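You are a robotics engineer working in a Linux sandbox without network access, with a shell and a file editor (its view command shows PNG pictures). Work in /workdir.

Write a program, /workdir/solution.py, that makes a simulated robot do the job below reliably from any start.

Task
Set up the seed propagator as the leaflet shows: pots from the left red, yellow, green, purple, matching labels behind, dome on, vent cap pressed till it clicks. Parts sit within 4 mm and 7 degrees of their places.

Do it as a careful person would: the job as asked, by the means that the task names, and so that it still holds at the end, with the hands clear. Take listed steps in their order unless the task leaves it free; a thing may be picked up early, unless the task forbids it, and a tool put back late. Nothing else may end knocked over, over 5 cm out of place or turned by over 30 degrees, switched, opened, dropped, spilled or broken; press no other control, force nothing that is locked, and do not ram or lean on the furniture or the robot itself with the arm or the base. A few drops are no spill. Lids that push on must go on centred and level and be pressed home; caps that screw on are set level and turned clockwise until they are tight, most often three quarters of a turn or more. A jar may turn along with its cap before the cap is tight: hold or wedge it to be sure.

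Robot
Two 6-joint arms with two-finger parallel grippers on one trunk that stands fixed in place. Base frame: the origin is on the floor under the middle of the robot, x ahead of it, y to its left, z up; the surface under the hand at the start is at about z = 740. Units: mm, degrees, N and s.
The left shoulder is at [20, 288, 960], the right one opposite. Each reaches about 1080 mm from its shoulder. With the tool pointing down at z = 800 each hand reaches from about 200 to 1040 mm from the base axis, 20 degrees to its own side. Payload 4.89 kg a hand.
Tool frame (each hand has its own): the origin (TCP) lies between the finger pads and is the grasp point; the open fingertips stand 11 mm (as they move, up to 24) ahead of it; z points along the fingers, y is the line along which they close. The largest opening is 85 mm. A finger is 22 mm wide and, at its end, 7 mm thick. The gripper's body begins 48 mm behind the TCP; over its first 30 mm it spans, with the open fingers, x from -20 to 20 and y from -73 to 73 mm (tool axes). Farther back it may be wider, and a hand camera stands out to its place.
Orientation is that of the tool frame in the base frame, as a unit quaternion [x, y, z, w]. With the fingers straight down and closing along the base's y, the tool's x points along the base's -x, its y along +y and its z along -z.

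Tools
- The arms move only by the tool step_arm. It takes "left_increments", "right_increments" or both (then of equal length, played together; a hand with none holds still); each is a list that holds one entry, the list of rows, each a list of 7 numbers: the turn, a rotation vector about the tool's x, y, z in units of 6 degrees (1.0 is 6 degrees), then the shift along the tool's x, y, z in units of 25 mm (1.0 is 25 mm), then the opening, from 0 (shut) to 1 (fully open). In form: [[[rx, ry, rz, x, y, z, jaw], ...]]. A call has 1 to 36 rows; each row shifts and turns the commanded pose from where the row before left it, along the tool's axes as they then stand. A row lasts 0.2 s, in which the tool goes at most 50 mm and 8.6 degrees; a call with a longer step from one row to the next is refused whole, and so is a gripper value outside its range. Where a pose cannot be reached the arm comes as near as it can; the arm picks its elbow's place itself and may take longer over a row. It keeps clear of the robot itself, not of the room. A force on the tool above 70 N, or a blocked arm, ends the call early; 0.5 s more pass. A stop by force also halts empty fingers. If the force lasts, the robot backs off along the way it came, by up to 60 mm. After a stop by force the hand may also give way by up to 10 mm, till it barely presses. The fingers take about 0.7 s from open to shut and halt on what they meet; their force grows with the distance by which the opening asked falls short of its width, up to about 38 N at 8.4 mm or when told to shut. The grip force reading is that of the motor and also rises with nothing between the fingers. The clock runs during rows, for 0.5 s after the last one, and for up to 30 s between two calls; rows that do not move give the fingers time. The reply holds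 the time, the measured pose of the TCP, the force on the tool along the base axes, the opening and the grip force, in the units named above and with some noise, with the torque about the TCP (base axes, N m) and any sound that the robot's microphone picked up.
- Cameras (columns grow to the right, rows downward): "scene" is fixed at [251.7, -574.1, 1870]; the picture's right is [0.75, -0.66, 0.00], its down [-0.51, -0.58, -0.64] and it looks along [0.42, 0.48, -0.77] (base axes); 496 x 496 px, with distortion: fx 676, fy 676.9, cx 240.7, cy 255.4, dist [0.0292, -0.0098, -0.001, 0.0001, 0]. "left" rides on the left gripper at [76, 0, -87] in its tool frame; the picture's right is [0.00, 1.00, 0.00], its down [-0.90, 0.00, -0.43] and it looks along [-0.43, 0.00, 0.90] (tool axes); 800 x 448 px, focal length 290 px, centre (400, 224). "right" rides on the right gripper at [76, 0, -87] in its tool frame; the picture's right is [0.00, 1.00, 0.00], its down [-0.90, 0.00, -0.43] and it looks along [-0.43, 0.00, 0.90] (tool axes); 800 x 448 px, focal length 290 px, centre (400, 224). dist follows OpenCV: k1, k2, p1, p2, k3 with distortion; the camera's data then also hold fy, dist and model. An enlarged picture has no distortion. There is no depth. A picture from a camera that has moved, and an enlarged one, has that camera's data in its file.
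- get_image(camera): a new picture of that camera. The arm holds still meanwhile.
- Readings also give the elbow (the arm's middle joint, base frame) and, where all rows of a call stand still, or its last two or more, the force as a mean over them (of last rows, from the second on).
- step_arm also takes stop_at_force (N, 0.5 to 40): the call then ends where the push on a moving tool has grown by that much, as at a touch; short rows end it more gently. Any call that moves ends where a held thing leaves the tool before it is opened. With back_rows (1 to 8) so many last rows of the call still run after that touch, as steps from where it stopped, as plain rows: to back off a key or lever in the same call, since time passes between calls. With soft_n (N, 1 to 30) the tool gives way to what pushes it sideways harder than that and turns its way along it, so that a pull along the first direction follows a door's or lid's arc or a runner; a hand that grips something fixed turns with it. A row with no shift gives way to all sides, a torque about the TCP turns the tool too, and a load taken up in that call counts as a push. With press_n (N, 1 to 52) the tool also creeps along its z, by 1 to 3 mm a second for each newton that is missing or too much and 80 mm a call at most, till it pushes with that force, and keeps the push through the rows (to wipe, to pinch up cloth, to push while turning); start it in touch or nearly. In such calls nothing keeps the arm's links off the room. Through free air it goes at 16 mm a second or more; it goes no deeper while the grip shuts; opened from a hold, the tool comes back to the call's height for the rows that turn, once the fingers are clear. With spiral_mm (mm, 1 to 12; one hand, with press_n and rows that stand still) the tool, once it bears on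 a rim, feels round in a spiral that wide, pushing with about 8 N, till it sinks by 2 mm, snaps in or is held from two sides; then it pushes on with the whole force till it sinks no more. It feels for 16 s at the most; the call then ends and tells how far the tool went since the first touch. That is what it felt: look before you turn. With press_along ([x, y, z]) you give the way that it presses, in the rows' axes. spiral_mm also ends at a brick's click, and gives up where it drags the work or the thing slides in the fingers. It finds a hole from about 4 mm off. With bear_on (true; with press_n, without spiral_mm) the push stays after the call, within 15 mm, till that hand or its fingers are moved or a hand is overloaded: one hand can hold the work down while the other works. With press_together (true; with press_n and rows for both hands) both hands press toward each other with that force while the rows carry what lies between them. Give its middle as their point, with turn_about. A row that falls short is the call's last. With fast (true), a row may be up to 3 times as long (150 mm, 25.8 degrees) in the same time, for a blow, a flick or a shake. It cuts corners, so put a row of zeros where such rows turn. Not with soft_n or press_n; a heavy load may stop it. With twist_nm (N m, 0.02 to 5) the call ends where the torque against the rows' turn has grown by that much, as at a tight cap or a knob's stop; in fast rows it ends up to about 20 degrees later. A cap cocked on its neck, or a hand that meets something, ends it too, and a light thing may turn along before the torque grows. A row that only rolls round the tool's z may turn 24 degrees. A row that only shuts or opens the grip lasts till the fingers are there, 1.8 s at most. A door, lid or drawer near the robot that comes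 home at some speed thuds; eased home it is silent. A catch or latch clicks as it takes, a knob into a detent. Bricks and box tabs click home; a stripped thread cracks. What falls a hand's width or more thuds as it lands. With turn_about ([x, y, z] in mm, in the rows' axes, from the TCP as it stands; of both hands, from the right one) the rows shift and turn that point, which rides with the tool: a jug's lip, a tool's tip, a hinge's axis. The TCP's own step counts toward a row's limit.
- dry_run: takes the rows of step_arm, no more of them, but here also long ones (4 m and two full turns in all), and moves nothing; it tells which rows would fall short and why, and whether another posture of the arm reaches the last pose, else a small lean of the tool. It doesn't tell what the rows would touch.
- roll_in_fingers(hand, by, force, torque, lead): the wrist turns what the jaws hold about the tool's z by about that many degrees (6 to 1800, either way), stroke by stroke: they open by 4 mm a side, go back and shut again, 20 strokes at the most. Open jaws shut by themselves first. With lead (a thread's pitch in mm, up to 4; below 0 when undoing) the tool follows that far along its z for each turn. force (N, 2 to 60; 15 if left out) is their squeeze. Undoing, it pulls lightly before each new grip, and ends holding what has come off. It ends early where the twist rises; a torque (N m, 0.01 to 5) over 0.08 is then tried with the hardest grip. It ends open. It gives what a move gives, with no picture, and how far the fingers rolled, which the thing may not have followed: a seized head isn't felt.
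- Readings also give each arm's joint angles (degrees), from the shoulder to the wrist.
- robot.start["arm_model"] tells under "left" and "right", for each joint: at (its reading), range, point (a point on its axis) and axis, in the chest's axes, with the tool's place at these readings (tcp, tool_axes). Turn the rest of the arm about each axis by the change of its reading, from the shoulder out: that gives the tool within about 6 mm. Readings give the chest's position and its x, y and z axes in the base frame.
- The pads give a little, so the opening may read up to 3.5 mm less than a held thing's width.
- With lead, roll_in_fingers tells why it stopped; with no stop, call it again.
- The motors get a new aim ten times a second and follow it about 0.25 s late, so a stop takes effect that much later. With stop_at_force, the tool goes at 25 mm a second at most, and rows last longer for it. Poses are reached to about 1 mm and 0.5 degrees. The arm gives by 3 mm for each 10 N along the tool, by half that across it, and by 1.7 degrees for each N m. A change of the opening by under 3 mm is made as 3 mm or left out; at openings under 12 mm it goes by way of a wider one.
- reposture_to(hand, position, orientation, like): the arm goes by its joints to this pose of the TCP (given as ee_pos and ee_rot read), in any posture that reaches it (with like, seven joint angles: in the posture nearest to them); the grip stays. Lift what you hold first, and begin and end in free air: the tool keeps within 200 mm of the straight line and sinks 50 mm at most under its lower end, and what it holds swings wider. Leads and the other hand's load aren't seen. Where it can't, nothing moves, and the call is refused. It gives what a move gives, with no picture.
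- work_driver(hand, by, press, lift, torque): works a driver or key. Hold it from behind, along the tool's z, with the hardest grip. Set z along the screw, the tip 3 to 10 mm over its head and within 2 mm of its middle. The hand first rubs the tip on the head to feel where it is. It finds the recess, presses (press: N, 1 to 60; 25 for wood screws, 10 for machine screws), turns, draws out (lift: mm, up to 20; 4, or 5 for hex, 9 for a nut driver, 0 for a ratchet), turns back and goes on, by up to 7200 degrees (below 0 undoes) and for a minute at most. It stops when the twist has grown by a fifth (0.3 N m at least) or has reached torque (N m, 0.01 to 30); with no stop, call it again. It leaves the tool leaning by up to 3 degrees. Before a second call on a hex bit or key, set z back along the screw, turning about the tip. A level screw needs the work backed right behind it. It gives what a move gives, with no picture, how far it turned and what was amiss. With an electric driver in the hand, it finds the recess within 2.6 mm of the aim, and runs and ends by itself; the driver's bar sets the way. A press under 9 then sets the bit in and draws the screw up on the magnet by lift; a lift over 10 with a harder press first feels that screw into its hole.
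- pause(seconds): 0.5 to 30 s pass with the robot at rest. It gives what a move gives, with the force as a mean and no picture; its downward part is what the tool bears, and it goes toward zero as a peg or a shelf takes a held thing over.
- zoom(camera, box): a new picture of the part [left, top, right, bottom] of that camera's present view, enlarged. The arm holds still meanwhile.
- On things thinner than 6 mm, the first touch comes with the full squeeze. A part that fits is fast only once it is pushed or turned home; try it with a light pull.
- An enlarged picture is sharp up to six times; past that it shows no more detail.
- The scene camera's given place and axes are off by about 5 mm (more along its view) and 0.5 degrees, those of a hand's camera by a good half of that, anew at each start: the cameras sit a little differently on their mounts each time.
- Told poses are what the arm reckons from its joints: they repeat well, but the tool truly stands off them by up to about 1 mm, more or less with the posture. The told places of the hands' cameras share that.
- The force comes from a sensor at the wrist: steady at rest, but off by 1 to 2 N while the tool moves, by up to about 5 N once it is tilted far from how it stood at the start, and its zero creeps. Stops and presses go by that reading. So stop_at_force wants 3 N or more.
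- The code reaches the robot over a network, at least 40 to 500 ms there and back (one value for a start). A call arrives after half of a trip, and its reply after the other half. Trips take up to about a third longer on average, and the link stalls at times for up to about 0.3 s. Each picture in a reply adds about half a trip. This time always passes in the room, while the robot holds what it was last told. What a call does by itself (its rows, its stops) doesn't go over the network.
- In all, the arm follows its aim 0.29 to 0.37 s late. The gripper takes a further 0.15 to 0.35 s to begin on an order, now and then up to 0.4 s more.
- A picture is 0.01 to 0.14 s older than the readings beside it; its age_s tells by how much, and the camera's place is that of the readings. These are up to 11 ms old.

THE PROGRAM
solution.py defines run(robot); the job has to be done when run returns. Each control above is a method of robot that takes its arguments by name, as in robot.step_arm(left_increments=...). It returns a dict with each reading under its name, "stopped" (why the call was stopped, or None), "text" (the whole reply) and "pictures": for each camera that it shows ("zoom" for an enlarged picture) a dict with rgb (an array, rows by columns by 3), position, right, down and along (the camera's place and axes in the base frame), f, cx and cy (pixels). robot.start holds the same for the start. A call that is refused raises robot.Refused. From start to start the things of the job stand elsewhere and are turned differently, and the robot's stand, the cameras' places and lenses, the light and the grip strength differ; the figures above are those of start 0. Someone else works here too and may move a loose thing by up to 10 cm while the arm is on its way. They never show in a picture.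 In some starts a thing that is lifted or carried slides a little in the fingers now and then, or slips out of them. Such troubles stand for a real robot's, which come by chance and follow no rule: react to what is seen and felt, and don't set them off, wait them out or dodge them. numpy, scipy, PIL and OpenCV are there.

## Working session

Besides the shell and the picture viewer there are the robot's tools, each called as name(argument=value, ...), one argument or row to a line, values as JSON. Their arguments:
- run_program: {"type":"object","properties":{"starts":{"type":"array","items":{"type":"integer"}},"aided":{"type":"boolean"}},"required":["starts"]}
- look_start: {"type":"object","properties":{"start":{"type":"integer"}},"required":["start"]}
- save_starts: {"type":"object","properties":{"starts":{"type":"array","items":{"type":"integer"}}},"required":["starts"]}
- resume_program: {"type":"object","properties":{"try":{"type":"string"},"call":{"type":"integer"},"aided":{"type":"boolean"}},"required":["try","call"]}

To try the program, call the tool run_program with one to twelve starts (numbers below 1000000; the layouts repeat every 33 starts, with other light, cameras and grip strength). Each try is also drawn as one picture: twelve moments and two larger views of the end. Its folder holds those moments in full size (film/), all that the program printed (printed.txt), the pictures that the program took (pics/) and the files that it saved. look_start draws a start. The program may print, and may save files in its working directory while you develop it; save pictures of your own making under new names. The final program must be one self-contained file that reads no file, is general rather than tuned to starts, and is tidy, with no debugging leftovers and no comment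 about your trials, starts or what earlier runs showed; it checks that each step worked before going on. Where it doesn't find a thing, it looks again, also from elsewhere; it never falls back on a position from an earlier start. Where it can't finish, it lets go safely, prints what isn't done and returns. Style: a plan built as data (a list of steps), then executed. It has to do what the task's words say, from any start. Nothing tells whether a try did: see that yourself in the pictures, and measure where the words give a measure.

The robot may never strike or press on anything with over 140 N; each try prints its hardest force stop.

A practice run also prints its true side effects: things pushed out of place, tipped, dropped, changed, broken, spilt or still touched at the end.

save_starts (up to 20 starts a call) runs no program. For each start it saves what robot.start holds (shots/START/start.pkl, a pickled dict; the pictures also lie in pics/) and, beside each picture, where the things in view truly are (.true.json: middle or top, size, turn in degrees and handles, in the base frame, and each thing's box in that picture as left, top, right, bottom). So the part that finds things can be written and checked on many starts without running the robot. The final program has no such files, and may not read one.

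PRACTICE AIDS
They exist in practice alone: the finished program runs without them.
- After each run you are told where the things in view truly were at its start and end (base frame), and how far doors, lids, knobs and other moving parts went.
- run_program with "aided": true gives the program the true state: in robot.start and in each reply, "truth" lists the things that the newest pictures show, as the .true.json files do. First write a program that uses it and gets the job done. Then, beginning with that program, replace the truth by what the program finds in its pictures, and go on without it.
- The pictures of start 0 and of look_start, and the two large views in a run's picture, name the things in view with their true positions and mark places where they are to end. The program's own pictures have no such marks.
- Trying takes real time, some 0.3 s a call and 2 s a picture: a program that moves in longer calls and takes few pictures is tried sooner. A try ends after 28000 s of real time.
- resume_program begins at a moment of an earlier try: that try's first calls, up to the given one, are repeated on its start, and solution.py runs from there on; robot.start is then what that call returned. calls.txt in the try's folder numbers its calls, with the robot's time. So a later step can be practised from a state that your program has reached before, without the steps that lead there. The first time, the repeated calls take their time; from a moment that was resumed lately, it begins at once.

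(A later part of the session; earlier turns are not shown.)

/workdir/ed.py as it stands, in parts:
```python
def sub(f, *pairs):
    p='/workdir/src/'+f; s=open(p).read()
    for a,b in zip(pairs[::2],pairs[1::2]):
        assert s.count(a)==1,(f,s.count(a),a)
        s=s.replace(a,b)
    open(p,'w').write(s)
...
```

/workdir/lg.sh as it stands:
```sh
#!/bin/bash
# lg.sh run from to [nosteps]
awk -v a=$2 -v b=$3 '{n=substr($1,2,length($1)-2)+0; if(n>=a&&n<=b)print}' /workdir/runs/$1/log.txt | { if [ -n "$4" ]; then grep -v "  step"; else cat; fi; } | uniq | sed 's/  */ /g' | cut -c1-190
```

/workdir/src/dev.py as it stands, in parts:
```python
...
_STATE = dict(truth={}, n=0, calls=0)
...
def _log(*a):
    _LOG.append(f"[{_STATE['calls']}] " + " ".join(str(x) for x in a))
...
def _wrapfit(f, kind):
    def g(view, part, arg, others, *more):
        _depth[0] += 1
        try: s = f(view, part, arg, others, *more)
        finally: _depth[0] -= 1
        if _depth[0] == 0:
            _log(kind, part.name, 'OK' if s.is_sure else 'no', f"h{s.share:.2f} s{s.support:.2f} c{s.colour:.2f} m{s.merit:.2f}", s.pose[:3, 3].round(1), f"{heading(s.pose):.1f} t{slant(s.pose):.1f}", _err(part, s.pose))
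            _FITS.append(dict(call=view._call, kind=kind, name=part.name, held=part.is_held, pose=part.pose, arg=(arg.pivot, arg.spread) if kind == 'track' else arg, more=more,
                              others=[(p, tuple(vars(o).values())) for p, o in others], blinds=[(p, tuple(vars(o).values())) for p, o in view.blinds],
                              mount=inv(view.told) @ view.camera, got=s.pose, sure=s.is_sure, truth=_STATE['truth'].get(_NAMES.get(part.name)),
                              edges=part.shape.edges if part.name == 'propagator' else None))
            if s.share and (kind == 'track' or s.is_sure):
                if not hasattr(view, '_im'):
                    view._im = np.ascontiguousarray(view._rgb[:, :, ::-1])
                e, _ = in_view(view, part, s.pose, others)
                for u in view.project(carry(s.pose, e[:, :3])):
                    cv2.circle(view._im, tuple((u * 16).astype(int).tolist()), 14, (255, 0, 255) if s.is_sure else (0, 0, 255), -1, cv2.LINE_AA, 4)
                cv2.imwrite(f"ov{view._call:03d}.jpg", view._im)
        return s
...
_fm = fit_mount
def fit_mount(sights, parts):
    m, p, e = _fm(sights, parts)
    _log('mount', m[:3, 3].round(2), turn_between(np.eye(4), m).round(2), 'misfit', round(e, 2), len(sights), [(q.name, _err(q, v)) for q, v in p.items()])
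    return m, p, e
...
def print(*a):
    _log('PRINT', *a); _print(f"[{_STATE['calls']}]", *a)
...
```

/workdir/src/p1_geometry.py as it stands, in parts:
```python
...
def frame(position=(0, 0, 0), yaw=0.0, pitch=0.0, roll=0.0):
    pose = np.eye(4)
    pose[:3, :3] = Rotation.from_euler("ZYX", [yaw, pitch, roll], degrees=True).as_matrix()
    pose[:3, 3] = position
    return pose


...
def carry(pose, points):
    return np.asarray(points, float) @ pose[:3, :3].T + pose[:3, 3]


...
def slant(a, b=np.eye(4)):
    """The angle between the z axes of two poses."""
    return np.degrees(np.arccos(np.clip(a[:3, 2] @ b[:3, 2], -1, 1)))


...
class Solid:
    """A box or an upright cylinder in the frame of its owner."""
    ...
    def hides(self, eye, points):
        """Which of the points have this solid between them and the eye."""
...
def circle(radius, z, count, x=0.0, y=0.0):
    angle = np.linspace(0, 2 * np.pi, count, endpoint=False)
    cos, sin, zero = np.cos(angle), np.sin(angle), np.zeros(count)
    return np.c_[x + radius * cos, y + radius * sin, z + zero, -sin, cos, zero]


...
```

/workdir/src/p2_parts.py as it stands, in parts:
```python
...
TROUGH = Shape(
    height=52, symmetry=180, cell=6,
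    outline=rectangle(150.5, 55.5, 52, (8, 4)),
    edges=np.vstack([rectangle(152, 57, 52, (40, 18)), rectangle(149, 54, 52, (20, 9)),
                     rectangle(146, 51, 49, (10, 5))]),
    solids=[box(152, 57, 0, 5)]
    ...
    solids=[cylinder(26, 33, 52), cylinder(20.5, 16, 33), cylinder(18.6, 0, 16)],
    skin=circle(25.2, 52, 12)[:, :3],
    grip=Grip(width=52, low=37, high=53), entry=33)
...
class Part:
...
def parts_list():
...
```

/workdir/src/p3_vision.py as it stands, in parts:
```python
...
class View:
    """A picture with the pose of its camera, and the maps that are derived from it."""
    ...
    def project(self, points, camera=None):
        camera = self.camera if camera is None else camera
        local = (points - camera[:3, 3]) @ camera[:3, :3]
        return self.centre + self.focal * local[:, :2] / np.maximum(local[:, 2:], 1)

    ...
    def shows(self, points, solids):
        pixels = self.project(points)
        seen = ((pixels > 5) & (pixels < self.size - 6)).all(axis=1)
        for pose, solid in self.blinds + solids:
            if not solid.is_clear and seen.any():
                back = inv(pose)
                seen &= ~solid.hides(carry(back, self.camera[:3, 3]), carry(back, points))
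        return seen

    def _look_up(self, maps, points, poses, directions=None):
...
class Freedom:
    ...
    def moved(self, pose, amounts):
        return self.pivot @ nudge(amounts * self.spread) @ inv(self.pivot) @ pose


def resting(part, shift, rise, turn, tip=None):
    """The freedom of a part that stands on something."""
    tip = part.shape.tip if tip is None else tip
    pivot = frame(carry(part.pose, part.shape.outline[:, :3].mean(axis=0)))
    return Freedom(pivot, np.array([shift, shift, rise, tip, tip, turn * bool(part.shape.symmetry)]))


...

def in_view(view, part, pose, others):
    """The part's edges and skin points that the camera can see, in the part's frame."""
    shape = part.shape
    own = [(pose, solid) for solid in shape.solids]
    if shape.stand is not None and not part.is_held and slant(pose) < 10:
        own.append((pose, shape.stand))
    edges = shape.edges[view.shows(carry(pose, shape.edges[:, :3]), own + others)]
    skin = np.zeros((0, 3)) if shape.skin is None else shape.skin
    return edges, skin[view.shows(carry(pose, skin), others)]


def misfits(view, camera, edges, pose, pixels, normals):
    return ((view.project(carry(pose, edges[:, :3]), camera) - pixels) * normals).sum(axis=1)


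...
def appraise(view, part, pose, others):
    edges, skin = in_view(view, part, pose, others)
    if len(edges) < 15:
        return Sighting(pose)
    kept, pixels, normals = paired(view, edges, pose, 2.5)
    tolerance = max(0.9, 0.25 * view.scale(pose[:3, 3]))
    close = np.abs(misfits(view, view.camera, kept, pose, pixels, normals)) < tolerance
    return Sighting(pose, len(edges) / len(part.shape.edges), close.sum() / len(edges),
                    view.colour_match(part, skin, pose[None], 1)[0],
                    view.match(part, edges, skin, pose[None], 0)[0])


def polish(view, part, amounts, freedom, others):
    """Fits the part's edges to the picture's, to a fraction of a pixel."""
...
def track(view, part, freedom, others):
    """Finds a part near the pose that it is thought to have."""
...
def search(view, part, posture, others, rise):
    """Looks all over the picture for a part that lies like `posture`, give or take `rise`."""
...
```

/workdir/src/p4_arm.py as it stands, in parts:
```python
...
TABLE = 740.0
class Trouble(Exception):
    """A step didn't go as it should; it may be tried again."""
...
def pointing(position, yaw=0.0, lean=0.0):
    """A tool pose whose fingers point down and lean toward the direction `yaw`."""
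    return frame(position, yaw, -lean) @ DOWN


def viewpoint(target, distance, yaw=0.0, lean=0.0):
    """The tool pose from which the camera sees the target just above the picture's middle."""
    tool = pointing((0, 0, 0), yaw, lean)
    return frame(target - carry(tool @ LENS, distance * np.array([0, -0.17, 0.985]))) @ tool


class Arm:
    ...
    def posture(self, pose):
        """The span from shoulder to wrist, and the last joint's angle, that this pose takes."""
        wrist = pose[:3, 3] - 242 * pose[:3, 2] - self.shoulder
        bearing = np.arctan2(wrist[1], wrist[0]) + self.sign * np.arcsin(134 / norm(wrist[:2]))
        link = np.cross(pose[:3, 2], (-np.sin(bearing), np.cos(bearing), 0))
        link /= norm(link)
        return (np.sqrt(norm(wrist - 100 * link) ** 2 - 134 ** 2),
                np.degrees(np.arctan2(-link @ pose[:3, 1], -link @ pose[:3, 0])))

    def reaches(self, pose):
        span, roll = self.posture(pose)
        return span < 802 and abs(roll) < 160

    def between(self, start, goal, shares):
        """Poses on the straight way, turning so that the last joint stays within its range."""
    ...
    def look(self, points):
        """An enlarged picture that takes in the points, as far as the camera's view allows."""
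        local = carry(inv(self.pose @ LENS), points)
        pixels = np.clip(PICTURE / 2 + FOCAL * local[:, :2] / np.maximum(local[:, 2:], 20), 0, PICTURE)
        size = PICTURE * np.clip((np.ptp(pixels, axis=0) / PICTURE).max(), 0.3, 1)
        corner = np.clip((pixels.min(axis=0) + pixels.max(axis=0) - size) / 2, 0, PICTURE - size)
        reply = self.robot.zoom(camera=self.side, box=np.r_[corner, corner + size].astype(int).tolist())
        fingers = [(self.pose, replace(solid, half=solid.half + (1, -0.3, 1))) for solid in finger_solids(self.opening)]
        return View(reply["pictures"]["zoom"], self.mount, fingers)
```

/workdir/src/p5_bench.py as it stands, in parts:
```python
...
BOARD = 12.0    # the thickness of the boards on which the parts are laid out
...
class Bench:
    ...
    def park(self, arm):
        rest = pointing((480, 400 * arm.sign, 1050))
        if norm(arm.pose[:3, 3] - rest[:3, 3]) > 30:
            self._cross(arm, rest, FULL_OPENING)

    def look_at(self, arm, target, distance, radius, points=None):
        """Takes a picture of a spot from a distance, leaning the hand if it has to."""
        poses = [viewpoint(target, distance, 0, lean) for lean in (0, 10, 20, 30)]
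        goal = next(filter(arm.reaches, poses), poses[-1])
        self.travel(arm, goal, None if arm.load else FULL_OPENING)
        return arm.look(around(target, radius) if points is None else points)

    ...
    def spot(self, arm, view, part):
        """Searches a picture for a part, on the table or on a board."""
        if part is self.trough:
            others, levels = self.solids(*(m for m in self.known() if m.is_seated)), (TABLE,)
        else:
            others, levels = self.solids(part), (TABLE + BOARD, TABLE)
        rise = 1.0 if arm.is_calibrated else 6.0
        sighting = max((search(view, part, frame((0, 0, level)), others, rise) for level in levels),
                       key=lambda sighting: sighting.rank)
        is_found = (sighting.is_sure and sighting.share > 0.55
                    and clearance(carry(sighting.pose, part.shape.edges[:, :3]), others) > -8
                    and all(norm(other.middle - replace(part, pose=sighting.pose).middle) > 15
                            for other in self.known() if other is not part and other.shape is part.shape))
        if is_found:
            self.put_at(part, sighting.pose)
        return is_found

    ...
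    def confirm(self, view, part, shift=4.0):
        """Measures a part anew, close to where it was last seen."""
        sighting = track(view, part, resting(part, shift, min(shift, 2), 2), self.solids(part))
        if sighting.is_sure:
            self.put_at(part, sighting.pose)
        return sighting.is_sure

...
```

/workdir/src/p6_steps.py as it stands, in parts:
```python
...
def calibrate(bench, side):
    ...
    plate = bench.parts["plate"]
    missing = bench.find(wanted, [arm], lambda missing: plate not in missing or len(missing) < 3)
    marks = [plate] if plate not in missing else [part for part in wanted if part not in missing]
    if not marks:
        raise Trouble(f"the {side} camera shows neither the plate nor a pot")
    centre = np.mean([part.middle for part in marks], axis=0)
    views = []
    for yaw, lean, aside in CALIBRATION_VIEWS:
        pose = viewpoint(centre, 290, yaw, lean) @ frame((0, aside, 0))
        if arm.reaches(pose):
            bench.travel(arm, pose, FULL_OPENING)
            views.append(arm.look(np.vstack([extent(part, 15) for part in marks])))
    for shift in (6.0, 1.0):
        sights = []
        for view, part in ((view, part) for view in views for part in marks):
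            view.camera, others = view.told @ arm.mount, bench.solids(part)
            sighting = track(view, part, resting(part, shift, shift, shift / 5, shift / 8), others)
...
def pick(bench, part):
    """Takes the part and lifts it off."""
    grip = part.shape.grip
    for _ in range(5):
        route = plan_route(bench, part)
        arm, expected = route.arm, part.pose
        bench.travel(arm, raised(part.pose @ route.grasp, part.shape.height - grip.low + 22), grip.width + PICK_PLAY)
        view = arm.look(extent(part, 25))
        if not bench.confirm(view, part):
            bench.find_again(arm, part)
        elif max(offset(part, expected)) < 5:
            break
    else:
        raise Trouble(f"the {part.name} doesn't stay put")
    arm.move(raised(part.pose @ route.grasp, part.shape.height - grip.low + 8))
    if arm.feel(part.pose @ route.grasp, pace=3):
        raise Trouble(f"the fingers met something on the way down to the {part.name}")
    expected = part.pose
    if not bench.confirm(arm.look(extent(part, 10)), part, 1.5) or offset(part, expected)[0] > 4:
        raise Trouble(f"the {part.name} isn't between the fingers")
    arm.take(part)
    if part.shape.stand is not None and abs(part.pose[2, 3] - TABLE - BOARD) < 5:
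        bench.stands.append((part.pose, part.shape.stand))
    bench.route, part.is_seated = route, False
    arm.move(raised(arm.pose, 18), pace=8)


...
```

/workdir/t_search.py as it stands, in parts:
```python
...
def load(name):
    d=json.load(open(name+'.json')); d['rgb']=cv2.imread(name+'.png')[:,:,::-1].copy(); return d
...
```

run_program(
  starts=[32],
  aided=true,
)

```text
start 32: the program ran to its end; ended at 378 s after 101 calls; force stops 0; side effects: none; picture: runs/012_start32/film.png
truly, at the start (base frame, mm): stoneware trough middle [802.0, 140.0, 766.0], turned -90.0 degrees; pot plate middle [817.0, 376.0, 769.0], turned 0.0 degrees; clear dome middle [817.0, 504.0, 798.0], turned 0.0 degrees; red seedling pot middle [792.0, -163.0, 778.0], turned -90.0 degrees; tomato label middle [857.0, -77.0, 773.0], turned -90.0 degrees; yellow seedling pot middle [705.0, -77.0, 778.0], turned -90.0 degrees; pepper label middle [899.0, -163.0, 773.0], turned -90.0 degrees; green seedling pot middle [792.0, -77.0, 778.0], turned -90.0 degrees; basil label middle [857.0, -163.0, 773.0], turned -90.0 degrees; purple seedling pot middle [705.0, -163.0, 778.0], turned -90.0 degrees; eggplant label middle [899.0, -77.0, 773.0], turned -90.0 degrees; vent cap middle [945.0, -120.0, 760.0], turned -90.0 degrees; seedling board middle [817.0, -120.0, 753.0], turned -90.0 degrees; yellow t-shirt middle [987.0, -335.0, 746.0], its own corners (two of the hem, then the upper outer ends) [[821.0, -459.0, 742.0], [1153.0, -459.0, 742.0], [1055.0, -356.0, 745.0], [918.0, -351.0, 745.0]], the middle of its top edge [987.0, -435.0, 746.0], 51% lying open; dome board middle [817.0, 440.0, 746.0], turned -90.0 degrees
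truly, at the end (base frame, mm): stoneware trough middle [802.0, 140.0, 766.0], turned -90.0 degrees; pot plate middle [817.0, 376.0, 769.0], turned 0.0 degrees; clear dome middle [817.0, 504.0, 798.0], turned 0.0 degrees; red seedling pot middle [792.0, -163.0, 778.0], turned -90.0 degrees; tomato label middle [857.0, -77.0, 773.0], turned -90.0 degrees; yellow seedling pot middle [705.0, -77.0, 778.0], turned -90.0 degrees; pepper label middle [899.0, -163.0, 773.0], turned -90.0 degrees; green seedling pot middle [792.0, -77.0, 778.0], turned -90.0 degrees; basil label middle [857.0, -163.0, 773.0], turned -90.0 degrees; purple seedling pot middle [705.0, -163.0, 778.0], turned -90.0 degrees; eggplant label middle [899.0, -77.0, 773.0], turned -90.0 degrees; vent cap middle [945.0, -120.0, 760.0], turned -90.0 degrees; dome board middle [817.0, 440.0, 746.0], turned -90.0 degrees; breaker panel door middle [778.0, 684.0, 1460.0], turned to -0.0 degrees (shut 0.0, open 100.0)
truly, parts that move: breaker panel door turns from 0 (shut) to 100 (open) degrees: -0 at the start, -0 to -0 on the way, -0 at the end
[46] Trying to find all parts: the left arm was stopped: stopped in row 11 (left hand): the arm was blocked (forearm on something outside); the commanded pose is now the measured one.
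[57] Trying to find all parts: the left arm was stopped: stopped in row 11 (left hand): the arm was blocked (forearm on something outside); the commanded pose is now the measured one.
[68] Trying to find all parts: the left arm was stopped: stopped in row 11 (left hand): the arm was blocked (forearm on something outside); the commanded pose is now the measured one.
[79] Trying to find all parts: the left arm was stopped: stopped in row 11 (left hand): the arm was blocked (forearm on something outside); the commanded pose is now the measured one.
[90] Trying to find all parts: the left arm was stopped: stopped in row 11 (left hand): the arm was blocked (forearm on something outside); the commanded pose is now the measured one.
[101] Trying to find all parts: the left arm was stopped: stopped in row 11 (left hand): the arm was blocked (forearm on something outside); the commanded pose is now the measured one.
[101] Not done: find all parts; set the plate into the trough; set the red pot in; set the yellow pot in; set the green pot in; set the purple pot in; stick the red label in; stick the yellow label in; stick the green label in; stick the purple label in; put the dome on; set the vent cap on; press the vent cap home; take the hands away
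calls 101 cpu 148
```

```bash
cd /workdir && ./lg.sh 012_start32 34 46 | grep -v "search.* no h0.00" | cut -c1-170 | grep -v "label OK\|cap OK"; python3 - <<'EOF'
import pickle
rec,f=pickle.load(open('/workdir/runs/012_start32/rec.pkl','rb'))
r=rec[46][2]; print(r['left_elbow'],r['left_joint angles'])
seen={}
import glob
for fn in glob.glob('/workdir/runs/01*/rec.pkl'):
    rec,f=pickle.load(open(fn,'rb'))
    for n,k,r in rec:
        for t in r.get('truth',[]):
            if not any(w in t['name'] for w in ('pot','label','clear','vent','trough')): seen[t['name']]=t
for t in seen.values(): print(str(t)[:330])
EOF
```

```text
[34] track red pot OK h0.74 s1.00 c0.80 m0.73 [ 791.4 -162.7 757.1] 0.0 t0.3 ERR [-0.8 0.4 5.6] 0.0 tilt 0.3/0
[34] track yellow pot OK h0.73 s0.67 c0.90 m0.72 [705.1 -77.2 748.7] 0.0 t0.0 ERR [ 0.1 -0.2 -2.8] 0.0 tilt 0.0/0
[34] track green pot OK h0.74 s0.61 c0.59 m0.42 [793.3 -77.6 750.3] 0.0 t0.3 ERR [ 1.4 -0.6 -1.2] 0.0 tilt 0.3/0
[34] track purple pot OK h0.73 s0.99 c0.96 m0.84 [ 704.3 -162.6 756.9] 0.0 t0.3 ERR [-0.8 0.5 5.4] 0.0 tilt 0.3/0
[34] track red pot OK h0.74 s0.99 c0.98 m0.84 [ 791.5 -162.9 756.8] 0.0 t0.3 ERR [-0.6 0.1 5.3] 0.0 tilt 0.3/0
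[34] track yellow pot OK h0.73 s0.98 c1.00 m0.84 [704.6 -76.8 756.5] -0.0 t0.2 ERR [-0.5 0.1 5. ] 0.0 tilt 0.2/0
[34] track green pot OK h0.74 s0.99 c1.00 m0.84 [791.5 -76.8 756.7] -0.0 t0.2 ERR [-0.6 0.1 5.2] 0.0 tilt 0.2/0
[34] track purple pot OK h0.73 s0.99 c0.99 m0.83 [ 704.4 -162.7 756.8] -0.0 t0.2 ERR [-0.7 0.2 5.3] 0.0 tilt 0.2/0
[34] track red pot OK h0.73 s0.99 c1.00 m0.82 [ 790.8 -164.2 756.9] -0.0 t0.2 ERR [-1.3 -1.3 5.4] 0.0 tilt 0.2/0
[34] track yellow pot OK h0.74 s0.99 c1.00 m0.83 [703.8 -78.1 757. ] -0.0 t0.2 ERR [-1.2 -1.2 5.5] 0.0 tilt 0.2/0
[34] track green pot OK h0.73 s1.00 c0.98 m0.84 [790.8 -78.2 757.1] -0.0 t0.2 ERR [-1.2 -1.3 5.6] 0.0 tilt 0.2/0
[34] track purple pot OK h0.70 s0.99 c0.99 m0.85 [ 703.6 -164.1 757.1] 0.0 t0.3 ERR [-1.3 -1.2 5.6] 0.0 tilt 0.3/0
[34] track red pot OK h0.73 s0.66 c1.00 m0.73 [ 791.8 -165. 748.5] 0.0 t0.1 ERR [-0.2 -2. -3. ] 0.0 tilt 0.1/0
[34] track yellow pot OK h0.73 s0.98 c0.97 m0.81 [704. -78.4 757.4] 0.0 t0.2 ERR [-0.9 -1.5 5.9] 0.0 tilt 0.2/0
[34] track green pot OK h0.72 s0.97 c0.93 m0.82 [791.1 -78.5 757.1] -0.0 t0.1 ERR [-0.9 -1.6 5.6] 0.0 tilt 0.1/0
[34] track purple pot OK h0.73 s0.98 c0.99 m0.81 [ 704. -164.6 757.3] -0.0 t0.2 ERR [-1. -1.5 5.8] 0.0 tilt 0.2/0
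[34] track red pot OK h0.74 s0.99 c0.94 m0.85 [ 789.5 -162.9 756. ] 0.0 t0.3 ERR [-2.7 0.1 4.5] 0.0 tilt 0.3/0
[34] track yellow pot OK h0.74 s1.00 c0.74 m0.74 [702.5 -76.8 755.7] 0.0 t0.3 ERR [-2.6 0.2 4.2] 0.0 tilt 0.3/0
[34] track green pot OK h0.74 s0.98 c0.92 m0.85 [789.8 -76.9 755.7] 0.0 t0.3 ERR [-2.3 0.2 4.2] 0.0 tilt 0.3/0
[34] track purple pot no h0.74 s0.99 c0.37 m0.18 [ 702.4 -162.7 755.8] 0.0 t0.4 ERR [-2.7 0.3 4.3] 0.0 tilt 0.4/0
[34] track red pot OK h0.73 s0.66 c0.98 m0.79 [ 793.2 -163.4 754.6] 0.0 t0.1 ERR [ 1.2 -0.5 3.1] 0.0 tilt 0.1/0
[34] track yellow pot OK h0.70 s0.60 c0.94 m0.81 [705.6 -77.1 743.9] -0.0 t0.1 ERR [ 0.7 -0. -7.6] 0.0 tilt 0.1/0
[34] track green pot OK h0.73 s0.62 c0.75 m0.64 [794.1 -77.3 748.8] -0.0 t0.1 ERR [ 2.2 -0.3 -2.7] 0.0 tilt 0.1/0
[34] track purple pot OK h0.74 s0.98 c0.99 m0.82 [ 705.8 -162.8 757.2] -0.0 t0.3 ERR [0.8 0.3 5.7] 0.0 tilt 0.3/0
[34] track red pot OK h0.73 s0.59 c1.00 m0.73 [ 793.2 -165.7 748.8] -0.0 t0.1 ERR [ 1.2 -2.7 -2.7] 0.0 tilt 0.1/0
[34] track yellow pot OK h0.73 s0.99 c0.94 m0.82 [705.6 -78.9 757.2] 0.0 t0.2 ERR [ 0.7 -1.9 5.7] 0.0 tilt 0.2/0
[34] track green pot OK h0.72 s0.99 c0.93 m0.81 [792.6 -78.9 756.6] 0.0 t0.1 ERR [ 0.6 -2. 5.1] 0.0 tilt 0.1/0
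[34] track purple pot OK h0.73 s0.99 c0.99 m0.82 [ 705.5 -165. 757.6] -0.0 t0.3 ERR [ 0.6 -1.9 6.1] 0.0 tilt 0.3/0
[34] mount [-1.36 0.35 4.75] [ 0.35 0.05 -0.01] misfit 0.29 27 [('red pot', 'ERR [ 0.2 -1. 0.2] 0.0 tilt 0.1/0'), ('yellow pot', 'ERR [ 0.1 -0.8 0.4] 0.0 tilt 0.1/0'), ('
[34] track red pot OK h0.74 s1.00 c0.82 m0.73 [ 792.2 -163.8 751.9] 0.0 t0.1 ERR [ 0.2 -0.8 0.4] 0.0 tilt 0.1/0
[34] track yellow pot OK h0.73 s0.98 c0.70 m0.80 [705.2 -77.6 752.4] -0.0 t0.1 ERR [ 0.1 -0.6 0.9] 0.0 tilt 0.1/0
[34] track green pot no h0.74 s1.00 c0.16 m0.17 [792.2 -77.7 751.9] -0.0 t0.1 ERR [ 0.2 -0.7 0.4] 0.0 tilt 0.1/0
[34] track purple pot OK h0.73 s0.99 c0.96 m0.84 [ 705. -163.8 752.4] -0.0 t0.2 ERR [ 0. -0.7 0.9] 0.0 tilt 0.2/0
[34] track red pot OK h0.74 s1.00 c0.98 m0.85 [ 792.2 -164. 751.8] 0.0 t0.1 ERR [ 0.2 -1. 0.3] 0.0 tilt 0.1/0
[34] track yellow pot OK h0.73 s0.99 c1.00 m0.84 [705.2 -77.9 752.2] -0.0 t0.1 ERR [ 0.2 -1. 0.7] 0.0 tilt 0.1/0
[34] track green pot OK h0.74 s0.99 c1.00 m0.84 [792.2 -77.9 751.8] -0.0 t0.1 ERR [ 0.2 -0.9 0.3] 0.0 tilt 0.1/0
[34] track purple pot OK h0.73 s0.98 c0.99 m0.83 [ 705. -164.1 752.4] -0.0 t0.1 ERR [ 0. -1. 0.9] 0.0 tilt 0.1/0
[34] track red pot OK h0.73 s0.99 c1.00 m0.82 [ 792.2 -164. 752.2] 0.0 t0.1 ERR [ 0.1 -0.9 0.7] 0.0 tilt 0.1/0
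[34] track yellow pot OK h0.74 s0.99 c1.00 m0.83 [705.1 -77.8 752.2] -0.0 t0.1 ERR [ 0.1 -0.8 0.7] 0.0 tilt 0.1/0
[34] track green pot OK h0.73 s1.00 c0.98 m0.84 [792.2 -77.8 751.9] -0.0 t0.1 ERR [ 0.2 -0.8 0.4] 0.0 tilt 0.1/0
[34] track purple pot OK h0.70 s0.98 c0.99 m0.85 [ 705. -164. 752.6] -0.0 t0.2 ERR [ 0.1 -1. 1.1] 0.0 tilt 0.2/0
[34] track red pot OK h0.73 s0.96 c0.99 m0.79 [ 792.2 -164. 752.4] 0.0 t0.1 ERR [ 0.2 -1. 0.9] 0.0 tilt 0.1/0
[34] track yellow pot OK h0.73 s0.99 c0.97 m0.81 [705.2 -77.8 752.3] -0.0 t0.1 ERR [ 0.1 -0.9 0.8] 0.0 tilt 0.1/0
[34] track green pot OK h0.72 s0.98 c0.92 m0.82 [792.2 -77.9 752.2] -0.0 t0.1 ERR [ 0.2 -0.9 0.7] 0.0 tilt 0.1/0
[34] track purple pot OK h0.73 s0.98 c0.99 m0.81 [ 705. -164. 752.5] -0.0 t0.2 ERR [ 0.1 -1. 1. ] 0.0 tilt 0.2/0
[34] track red pot OK h0.74 s0.99 c0.94 m0.85 [ 792.2 -164. 751.6] 0.0 t0.1 ERR [ 0.2 -1. 0.1] 0.0 tilt 0.1/0
[34] track yellow pot OK h0.74 s1.00 c0.77 m0.77 [705. -77.8 752.1] -0.0 t0.1 ERR [-0. -0.8 0.6] 0.0 tilt 0.1/0
[34] track green pot OK h0.74 s0.98 c0.92 m0.85 [792.3 -77.8 751.6] -0.0 t0.1 ERR [ 0.2 -0.9 0.1] 0.0 tilt 0.1/0
[34] track purple pot no h0.74 s0.99 c0.32 m0.18 [ 704.8 -163.9 752.2] -0.0 t0.1 ERR [-0.2 -0.9 0.7] 0.0 tilt 0.1/0
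[34] track red pot OK h0.73 s0.99 c0.94 m0.83 [ 792.2 -164. 751.9] 0.0 t0.1 ERR [ 0.1 -1. 0.4] 0.0 tilt 0.1/0
[34] track yellow pot OK h0.70 s0.97 c0.95 m0.84 [705.1 -77.8 752.3] -0.0 t0.1 ERR [ 0.1 -0.8 0.8] 0.0 tilt 0.1/0
[34] track green pot no h0.73 s1.00 c0.38 m0.32 [792.2 -77.8 752. ] -0.0 t0.1 ERR [ 0.1 -0.9 0.5] 0.0 tilt 0.1/0
[34] track purple pot OK h0.74 s0.98 c0.99 m0.82 [ 705. -163.9 752.2] -0.0 t0.2 ERR [ 0. -0.9 0.7] 0.0 tilt 0.2/0
[34] track red pot OK h0.73 s0.99 c0.97 m0.81 [ 792.3 -163.9 752.2] 0.0 t0.1 ERR [ 0.2 -0.9 0.7] 0.0 tilt 0.1/0
[34] track yellow pot OK h0.73 s0.99 c0.94 m0.81 [705.3 -77.7 752.4] -0.0 t0.1 ERR [ 0.3 -0.8 0.9] 0.0 tilt 0.1/0
[34] track green pot OK h0.72 s0.99 c0.93 m0.81 [792.3 -77.8 752.2] -0.0 t0.1 ERR [ 0.2 -0.8 0.7] 0.0 tilt 0.1/0
[34] track purple pot OK h0.73 s0.98 c0.99 m0.82 [ 705.1 -163.9 752.4] -0.0 t0.2 ERR [ 0.2 -0.8 0.9] 0.0 tilt 0.2/0
[34] mount [-1.32 -0.06 4.75] [ 0.26 0.04 -0.01] misfit 0.25 25 [('red pot', 'ERR [ 0.2 -1. 0.3] 0.0 tilt 0.2/0'), ('yellow pot', 'ERR [ 0.2 -0.8 0.4] 0.0 tilt 0.2/0'), (
[35] step right 22 [480.4, -400.7, 1049.5] F [0.5, 0.2, -0.2] w 85.1 t 99.2 
[36] step left 10 [782.6, 419.7, 1085.6] F [0.2, 0.4, -0.3] w 85.1 t 102.2 
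[37] search trough OK h0.60 s0.97 c0.94 m0.79 [800.1 139.7 740.1] 89.9 t0.0 ERR [-1.9 -0.3 0.1] -0.1 tilt 0.0/0
[37] search dome OK h0.94 s0.90 c1.00 m0.64 [815.2 503.4 752.2] 0.0 t0.2 ERR [-1.6 -0.6 0.7] 0.0 tilt 0.2/0
[37] search dome OK h0.94 s0.87 c1.00 m0.63 [815.4 503.5 751.4] 0.0 t0.2 ERR [-1.4 -0.4 -0.1] 0.0 tilt 0.2/0
[37] search yellow label no h0.50 s0.90 c0.38 m0.24 [806. 426.5 752. ] 179.6 t0.2 ERR [-9.300e+01 5.895e+02 5.000e-01] 89.6 tilt 0.2/0
[37] search yellow label no h0.48 s0.85 c0.37 m0.25 [827.9 426.5 740. ] 179.7 t0.2 ERR [-71.1 589.5 -11.5] 89.7 tilt 0.2/0
[37] search cap no h0.84 s0.13 c0.54 m0.09 [819.1 734.1 752. ] 0.0 t0.0 ERR [-125.9 854.1 -0. ] 0.0 tilt 0.0/0
[37] search cap no h0.82 s0.23 c0.55 m0.12 [960.9 743.2 740.1] 0.0 t0.0 ERR [ 15.9 863.2 -11.9] 0.0 tilt 0.0/0
[38] step left 10 [783.7, 129.7, 1087.0] F [0.0, 0.7, -0.1] w 85.1 t 114.1 
[40] step left 13 [480.3, 401.1, 1048.5] F [0.7, -0.2, -0.5] w 85.1 t 124.8 
[41] step right 12 [757.6, -138.8, 1065.2] F [0.0, -0.3, -0.3] w 85.1 t 128.3 
[43] step right 7 [879.8, -139.9, 967.9] F [-0.1, -0.2, -0.2] w 85.1 t 137.0 
[45] step right 14 [480.9, -400.8, 1050.4] F [0.2, 0.6, -0.4] w 85.1 t 146.0 
[46] step left 12 [720.6, 555.4, 1080.3] F [-0.1, 0.2, -0.7] w 85.1 t 149.9 stopped in row 11 (left hand): the arm was blocked (forearm on something outside); the command
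[46] PRINT Trying to find all parts: the left arm was stopped: stopped in row 11 (left hand): the arm was blocked (forearm on something outside); the commanded pose is no
[219.9, 480.0, 1349.0] [-23.1, 23.7, 0.0, 70.2, 93.7, 89.9, -23.2]
{'name': 'seedling board', 'centre': [817.0, -120.0, 753.0], 'size': [150.0, 305.0, 26.0], 'yaw': -90.0, 'tilt': 0, 'foot_top_z': [740.0, 765.0]}
{'name': 'yellow t-shirt', 'centre': [987.0, -335.0, 746.0], 'corners': [[1150.0, -242.0, 743.0], [825.0, -239.0, 749.0], [821.0, -459.0, 742.0], [1153.0, -459.0, 742.0]], 'top_z': 759.0, 'own_corners': [[821.0, -459.0, 742.0], [1153.0, -459.0, 742.0], [1055.0, -356.0, 745.0], [918.0, -351.0, 745.0]], 'lies_open': 0.51, 'neck': 
{'name': 'dome board', 'centre': [817.0, 440.0, 746.0], 'size': [240.0, 305.0, 12.0], 'yaw': -90.0, 'tilt': 0, 'foot_top_z': [740.0, 752.0]}
{'name': 'propagator leaflet', 'centre': [1082.0, 140.0, 873.0], 'size': [420.0, 193.0, 265.0], 'yaw': -90.0, 'tilt': 0, 'foot_top_z': [740.0, 1005.0]}
{'name': 'breaker panel door', 'centre': [778.0, 684.0, 1460.0], 'handles': [[660.0, 651.0, 1460.0]], 'moves': 'turns', 'axis': [0.0, 0.0, 1.0], 'pivot': [930.0, 682.0, 1250.0], 'now': -0.0, 'shut_open': [0.0, 100.0]}
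```

View /workdir/runs/012_start32/film.png

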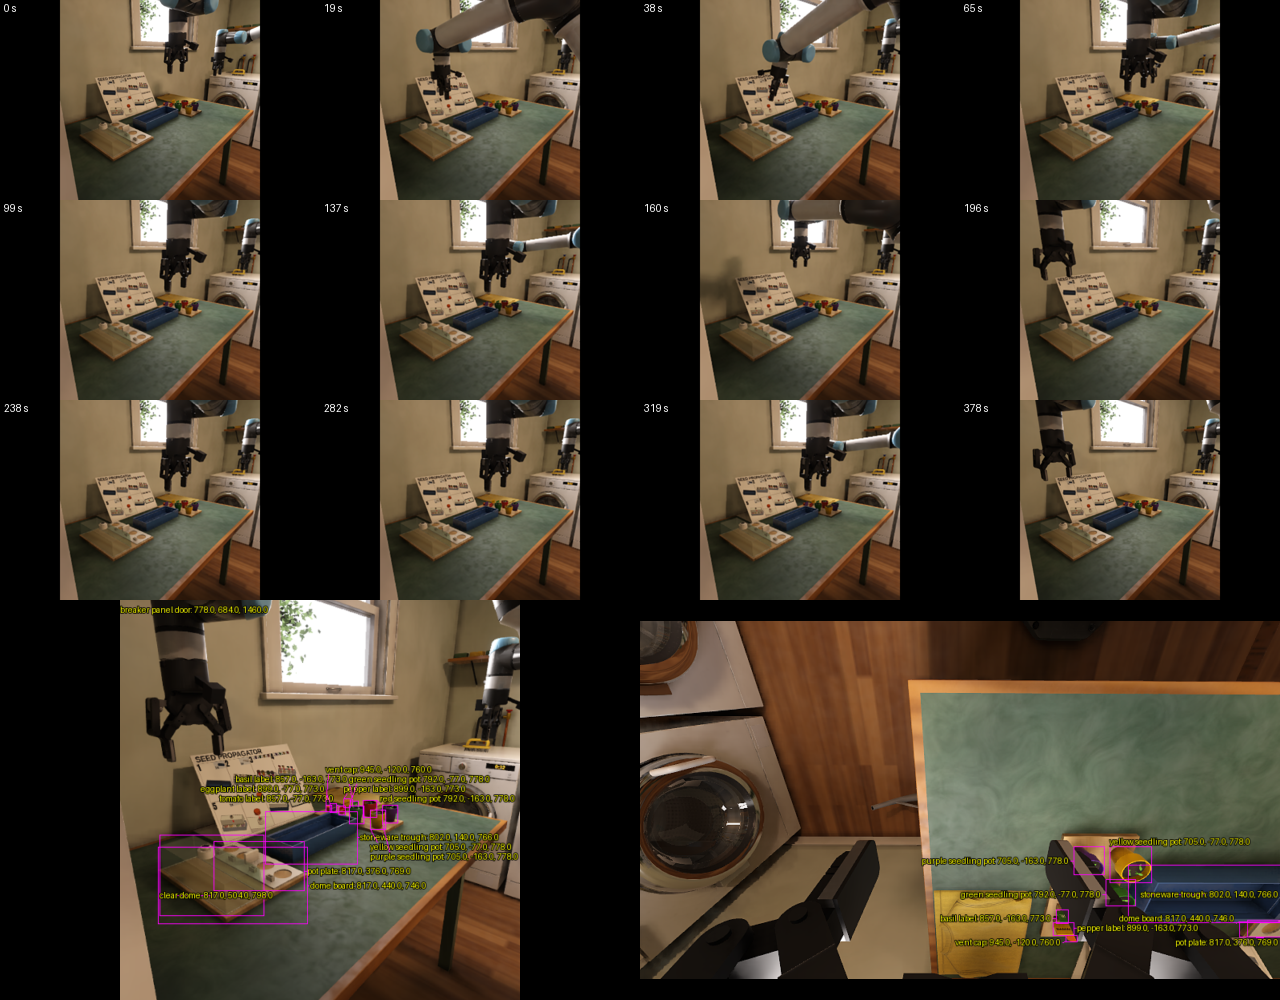

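```bash
cd /workdir && sed -i 's/| uniq | sed/| uniq | grep -v "track.*\\[cal\\]" | sed/' lg.sh && ./lg.sh 012_start32 39 44 x | cut -c1-110; python3 - <<'EOF'
import json,glob
S={}
for i in range(33):
    T={}
    for f in glob.glob(f'/workdir/shots/{i}/pics/*.true.json'):
        for t in json.load(open(f))['things']: T[t['name']]=t
    b=T.get('clear dome'); lab=T.get('tomato label')
    for n,t in T.items():
        if not any(w in n for w in ('pot','label','clear','vent','trough','board','shirt')): S.setdefault(n,[]).append((i,t.get('centre'),round(lab['centre'][1]+77) if lab else None))
for n,v in S.items(): print(n,v[:6])
import cv2,numpy as np
im=cv2.imread('/workdir/runs/012_start32/ov044.jpg'); cv2.imwrite('/workdir/tmp/a.png',im)
EOF
```

```text
[39] search red label OK h0.47 s0.79 c0.88 m0.63 [855.3 -77.3 751.7] 89.8 t0.0 ERR [-1.7 -0.3 0.2] -0.2 tilt 0
[39] search red label OK h0.52 s0.75 c0.87 m0.67 [859.7 -84. 740. ] 88.3 t0.1 ERR [ 2.7 -7. -11.5] -1.7 tilt 0
[39] search yellow label OK h0.47 s0.84 c0.93 m0.62 [ 896.9 -163.4 751.9] 89.6 t0.0 ERR [-2.1 -0.4 0.4] -0.4 t
[39] search yellow label OK h0.47 s0.95 c0.90 m0.62 [ 902.6 -172.7 739.9] 89.5 t0.1 ERR [ 3.7 -9.6 -11.6] -0.5
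[39] search green label OK h0.47 s0.88 c0.83 m0.65 [ 854.9 -163.8 751.8] 89.7 t0.2 ERR [-2. -0.7 0.3] -0.3 til
[39] search green label OK h0.47 s0.84 c0.82 m0.62 [ 859.4 -172. 740. ] 89.7 t0.2 ERR [ 2.4 -9. -11.5] -0.3 ti
[39] search purple label OK h0.52 s0.86 c0.83 m0.66 [897.3 -78.2 751.4] 89.9 t0.0 ERR [-1.7 -1.2 -0.1] -0.1 ti
[39] search purple label OK h0.52 s0.82 c0.83 m0.65 [902.8 -84. 740.1] 88.3 t0.1 ERR [ 3.8 -7. -11.4] -1.7 til
[39] search cap OK h0.84 s0.69 c0.43 m0.48 [ 943.1 -120.4 752.1] 0.0 t0.1 ERR [-1.9 -0.4 0.1] 0.0 tilt 0.1/0
[39] search cap OK h0.84 s0.93 c0.43 m0.49 [ 949.4 -127.8 740.3] 0.0 t0.0 ERR [ 4.4 -7.8 -11.7] 0.0 tilt 0.0/0
[42] search red label OK h0.52 s0.98 c0.98 m0.74 [856.8 -78.2 752. ] 90.1 t0.1 ERR [-0.2 -1.2 0.5] 0.1 tilt 0.
[42] search red label OK h0.52 s0.94 c0.97 m0.76 [862.4 -76.5 740.2] 90.9 t0.2 ERR [ 5.5 0.5 -11.3] 0.9 tilt 0
[42] search yellow label OK h0.53 s1.00 c0.98 m0.73 [ 898.7 -164.1 752. ] 90.2 t0.0 ERR [-0.3 -1.1 0.5] 0.2 ti
[42] search yellow label OK h0.53 s0.98 c0.98 m0.73 [ 905.5 -164.9 740.4] 89.5 t0.2 ERR [ 6.5 -1.9 -11.1] -0.5
[42] search green label OK h0.53 s0.91 c0.92 m0.72 [ 856.8 -164.1 752. ] 90.2 t0.0 ERR [-0.2 -1.1 0.5] 0.2 til
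[42] search green label OK h0.53 s0.79 c0.92 m0.70 [ 862.2 -164.5 740.5] 90.0 t0.2 ERR [ 5.2 -1.5 -11. ] -0.0 
[42] search purple label OK h0.52 s0.97 c0.96 m0.73 [898.3 -78.3 752.4] 90.1 t0.1 ERR [-0.6 -1.3 0.9] 0.1 tilt
[42] search purple label OK h0.52 s0.88 c0.96 m0.72 [905.8 -76.4 740.1] 91.4 t0.2 ERR [ 6.8 0.6 -11.4] 1.4 til
[44] search red label OK h0.52 s0.92 c0.92 m0.72 [857.2 -77.8 752. ] 90.3 t0.0 ERR [ 0.2 -0.8 0.5] 0.3 tilt 0.
[44] search red label OK h0.52 s0.77 c0.88 m0.63 [860.2 -74. 740. ] 90.8 t0.2 ERR [ 3.3 3. -11.5] 0.8 tilt 0.2
[44] search yellow label OK h0.52 s0.97 c0.98 m0.80 [ 899.1 -163.6 752.2] 89.9 t0.1 ERR [ 0.2 -0.6 0.7] -0.1 t
[44] search yellow label OK h0.52 s0.83 c0.98 m0.70 [ 904.1 -163.7 740.2] 89.9 t0.3 ERR [ 5.2 -0.7 -11.3] -0.1
[44] search green label OK h0.52 s0.95 c0.61 m0.55 [ 857.2 -163.8 752.1] 90.5 t0.1 ERR [ 0.3 -0.8 0.6] 0.5 til
[44] search green label OK h0.52 s0.88 c0.58 m0.51 [ 860.2 -163.9 740. ] 90.6 t0.3 ERR [ 3.3 -0.8 -11.5] 0.6 t
[44] search purple label OK h0.52 s0.98 c0.91 m0.74 [899.1 -78. 752.2] 90.2 t0.1 ERR [ 0.1 -1. 0.7] 0.2 tilt 0
[44] search purple label OK h0.52 s0.89 c0.91 m0.68 [904.2 -75.8 740.1] 90.0 t0.3 ERR [ 5.3 1.2 -11.4] 0.0 til
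propagator leaflet [(12, [1093.0, 137.0, 873.0], 0)]
```

View /workdir/tmp/a.png

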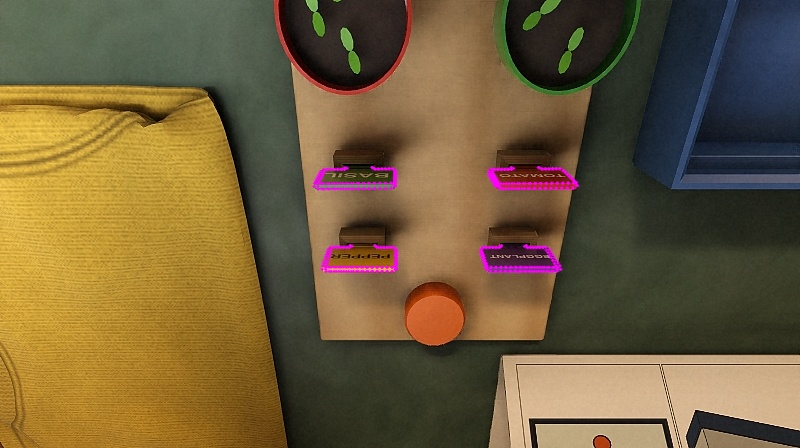

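```bash
cd /workdir && python3 - <<'EOF'
from ed import *
sub('p3_vision.py','''        for pose, solid in self.blinds + solids:
            if not solid.is_clear and seen.any():
                back = inv(pose)
                seen &= ~solid.hides(carry(back, self.camera[:3, 3]), carry(back, points))
        return seen
''','''        return seen & self.faces(points, self.blinds + solids)

    def faces(self, points, solids):
        """Which of the points none of the solids hides."""
        free = np.ones(len(points), bool)
        for pose, solid in solids:
            if not solid.is_clear:
                back = inv(pose)
                free &= ~solid.hides(carry(back, self.camera[:3, 3]), carry(back, points))
        return free
''')
between('p3_vision.py','def in_view(','def misfits(','''def exposed(view, part, pose):
    """The part's edges that face the camera, in the part's frame."""
    shape = part.shape
    own = [(pose, solid) for solid in shape.solids]
    if shape.stand is not None and not part.is_held and slant(pose) < 10:
        own.append((pose, shape.stand))
    return shape.edges[view.faces(carry(pose, shape.edges[:, :3]), own)]


def in_view(view, part, pose, others):
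    """The part's edges and skin points that the camera can see, in the part's frame."""
    edges = exposed(view, part, pose)
    skin = np.zeros((0, 3)) if part.shape.skin is None else part.shape.skin
    seen = view.shows(carry(pose, np.vstack([edges[:, :3], skin])), others)
    return edges[seen[:len(edges)]], skin[seen[len(edges):]]


''')
sub('p3_vision.py',"len(edges) / len(part.shape.edges), close","len(edges) / len(exposed(view, part, pose)), close")
sub('p2_parts.py',"skin=circle(25.2, 52, 12)[:, :3],","skin=np.vstack([circle(25.2, 52, 7), circle(25.2, 48, 9)])[:, :3],")
sub('p4_arm.py','''        """The span from shoulder to wrist, and the last joint's angle, that this pose takes."""''','''        """Where the forearm ends, seen from the shoulder, and the last joint's angle at a pose."""''',
'''        link = np.cross(pose[:3, 2], (-np.sin(bearing), np.cos(bearing), 0))
        link /= norm(link)
        return (np.sqrt(norm(wrist - 100 * link) ** 2 - 134 ** 2),
''','''        across = np.array([-np.sin(bearing), np.cos(bearing), 0])
        link = np.cross(pose[:3, 2], across)
        link /= norm(link)
        return (wrist - 100 * link + 134 * self.sign * across,
''','''        span, roll = self.posture(pose)
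        return span < 802 and abs(roll) < 160
''','''        """Whether the arm gets there without raising its forearm out beside the robot."""
        forearm, roll = self.posture(pose)
        return norm(forearm) < 802 and abs(roll) < 160 and (forearm[2] < 225 or self.sign * forearm[1] < 45)
''')
sub('p5_bench.py','''        poses = [viewpoint(target, distance, 0, lean) for lean in (0, 10, 20, 30)]
        goal = next(filter(arm.reaches, poses), poses[-1])
''','''        poses = (viewpoint(target, nearer * distance, yaw * arm.sign, lean)
                 for nearer in (1, 0.85, 0.7) for lean in (0, 8, 16, 24) for yaw in (0, 30, 60, -30))
        goal = next(filter(arm.reaches, poses), None)
        if goal is None:
            raise Trouble(f"the {arm.side} camera can't get a view of {target.round()}")
''',"pointing((480, 400 * arm.sign, 1050))","pointing((450, 350 * arm.sign, 1000))",
"(TABLE + BOARD, TABLE)\n","(TABLE + BOARD, TABLE)[:1 + arm.is_calibrated]\n",
'''        sighting = max((search(view, part, frame((0, 0, level)), others, rise) for level in levels),
                       key=lambda sighting: sighting.rank)
''','''        sightings = [search(view, part, frame((0, 0, level)), others, rise) for level in levels]
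        sighting = sightings[-1] if sightings[-1].rank > 1.4 * sightings[0].rank else sightings[0]
''',"sighting.share > 0.55","sighting.share > 0.7")
sub('p6_steps.py',"        if not bench.confirm(view, part):\n","        if not (bench.confirm(view, part) or bench.spot(arm, view, part)):\n","viewpoint(centre, 290, yaw, lean)","viewpoint(centre, 270, yaw, lean)")
sub('dev.py',"            _log(kind, part.name,","            _log(kind, part.name + ('[cal]' if kind == 'track' and view._call != _STATE['calls'] or _STATE.get('cal') == _STATE['calls'] else ''),",
"    m, p, e = _fm(sights, parts)\n","    m, p, e = _fm(sights, parts); _STATE['cal'] = _STATE['calls']\n")
EOF
cat > harness.py <<'EOF'
import sys,glob,time,pickle,numpy as np,cv2
exec(''.join(open(f).read() for f in sorted(glob.glob('/workdir/src/p[1-7]_*.py'))))
def fits(run):
    rec,F=pickle.load(open(f'/workdir/runs/{run}/rec.pkl','rb')); P=parts_list(); cache={}
    for f in F:
        def view(f=f):
            if cache.get('c')!=f['call']:
                d=dict(rec[f['call']][2]['pictures']['zoom']); d['rgb']=cv2.imdecode(d['rgb'],1)
                cache['v']=View(d,f['mount'],[(p,Solid(*o)) for p,o in f['blinds']]); cache['c']=f['call']; cache['v'].rgb=d['rgb']
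            cache['v'].camera=cache['v'].told@f['mount']
            return cache['v']
        part=Part('propagator',replace(TROUGH,edges=f['edges'],solids=[],skin=None)) if f['name']=='propagator' else P[f['name']]
        yield f,view,replace(part,pose=f['pose'],is_held=f.get('held',False)),[(p,Solid(*o)) for p,o in f['others']]
def overlay(v,part,pose,others,col=(255,0,255),im=None):
    im=np.ascontiguousarray(v.rgb[:,:,::-1]) if im is None else im
    for u in v.project(carry(pose,in_view(v,part,pose,others)[0][:,:3])): cv2.circle(im,tuple((u*16).astype(int).tolist()),14,col,-1,cv2.LINE_AA,4)
    return im
EOF
cat > t_track.py <<'EOF'
from harness import *
import collections
rng=np.random.default_rng(1); R=collections.defaultdict(list); t0=time.time(); n=0
for run in sys.argv[1:]:
    last=None
    for f,view,part,others in fits(run):
        if f['kind']!='track' or not f['sure'] or (f['call'],f['name'])==last: continue
        if f['name'].endswith('pot') and f['call']<36 and rng.random()<.7: continue
        last=(f['call'],f['name']); v=view()
        part.pose=f['got']; ref=polish(v,part,np.zeros(6),resting(part,1,1,1),others)
        if ref.support<.8: continue
        for k in range(2):
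            part.pose=ref.pose; fr=resting(part,4,2,2) if f['name']!='propagator' else resting(part,2,1,.5,.1)
            part.pose=fr.moved(ref.pose,rng.normal(size=6)*.8); fr=resting(part,4,2,2) if f['name']!='propagator' else resting(part,2,1,.5,.1)
            s=track(v,part,fr,others); n+=1; E=in_view(v,part,ref.pose,others)[0][:,:3]
            e=norm(carry(s.pose,E)-carry(ref.pose,E),axis=1).mean()
            R[f['name'].split()[-1]].append((e,s.is_sure,s.support))
for k,v in R.items():
    v=np.array(v); bad=v[:,0]>1.2
    print(k,len(v),'bad',bad.sum(),'bad&sure',(bad&(v[:,1]>0)).sum(),'med',np.median(v[:,0]).round(2),[(round(a,1),round(c,2)) for a,b,c in v[bad][:6].tolist()])
print((time.time()-t0)/n)
EOF
python3 t_track.py 010_start31 012_start32
```

```text
plate 110 bad 11 bad&sure 11 med 0.08 [(5.5, 0.89), (4.8, 0.77), (4.9, 0.82), (4.1, 0.67), (3.2, 0.78), (3.6, 0.7)]
pot 98 bad 2 bad&sure 2 med 0.13 [(1.3, 0.99), (1.2, 0.98)]
propagator 60 bad 5 bad&sure 4 med 0.07 [(3.2, 0.67), (3.0, 0.67), (5.1, 0.82), (3.2, 0.68), (1.8, 0.46)]
label 4 bad 1 bad&sure 1 med 1.03 [(2.5, 0.94)]
0.14814282603123607
```

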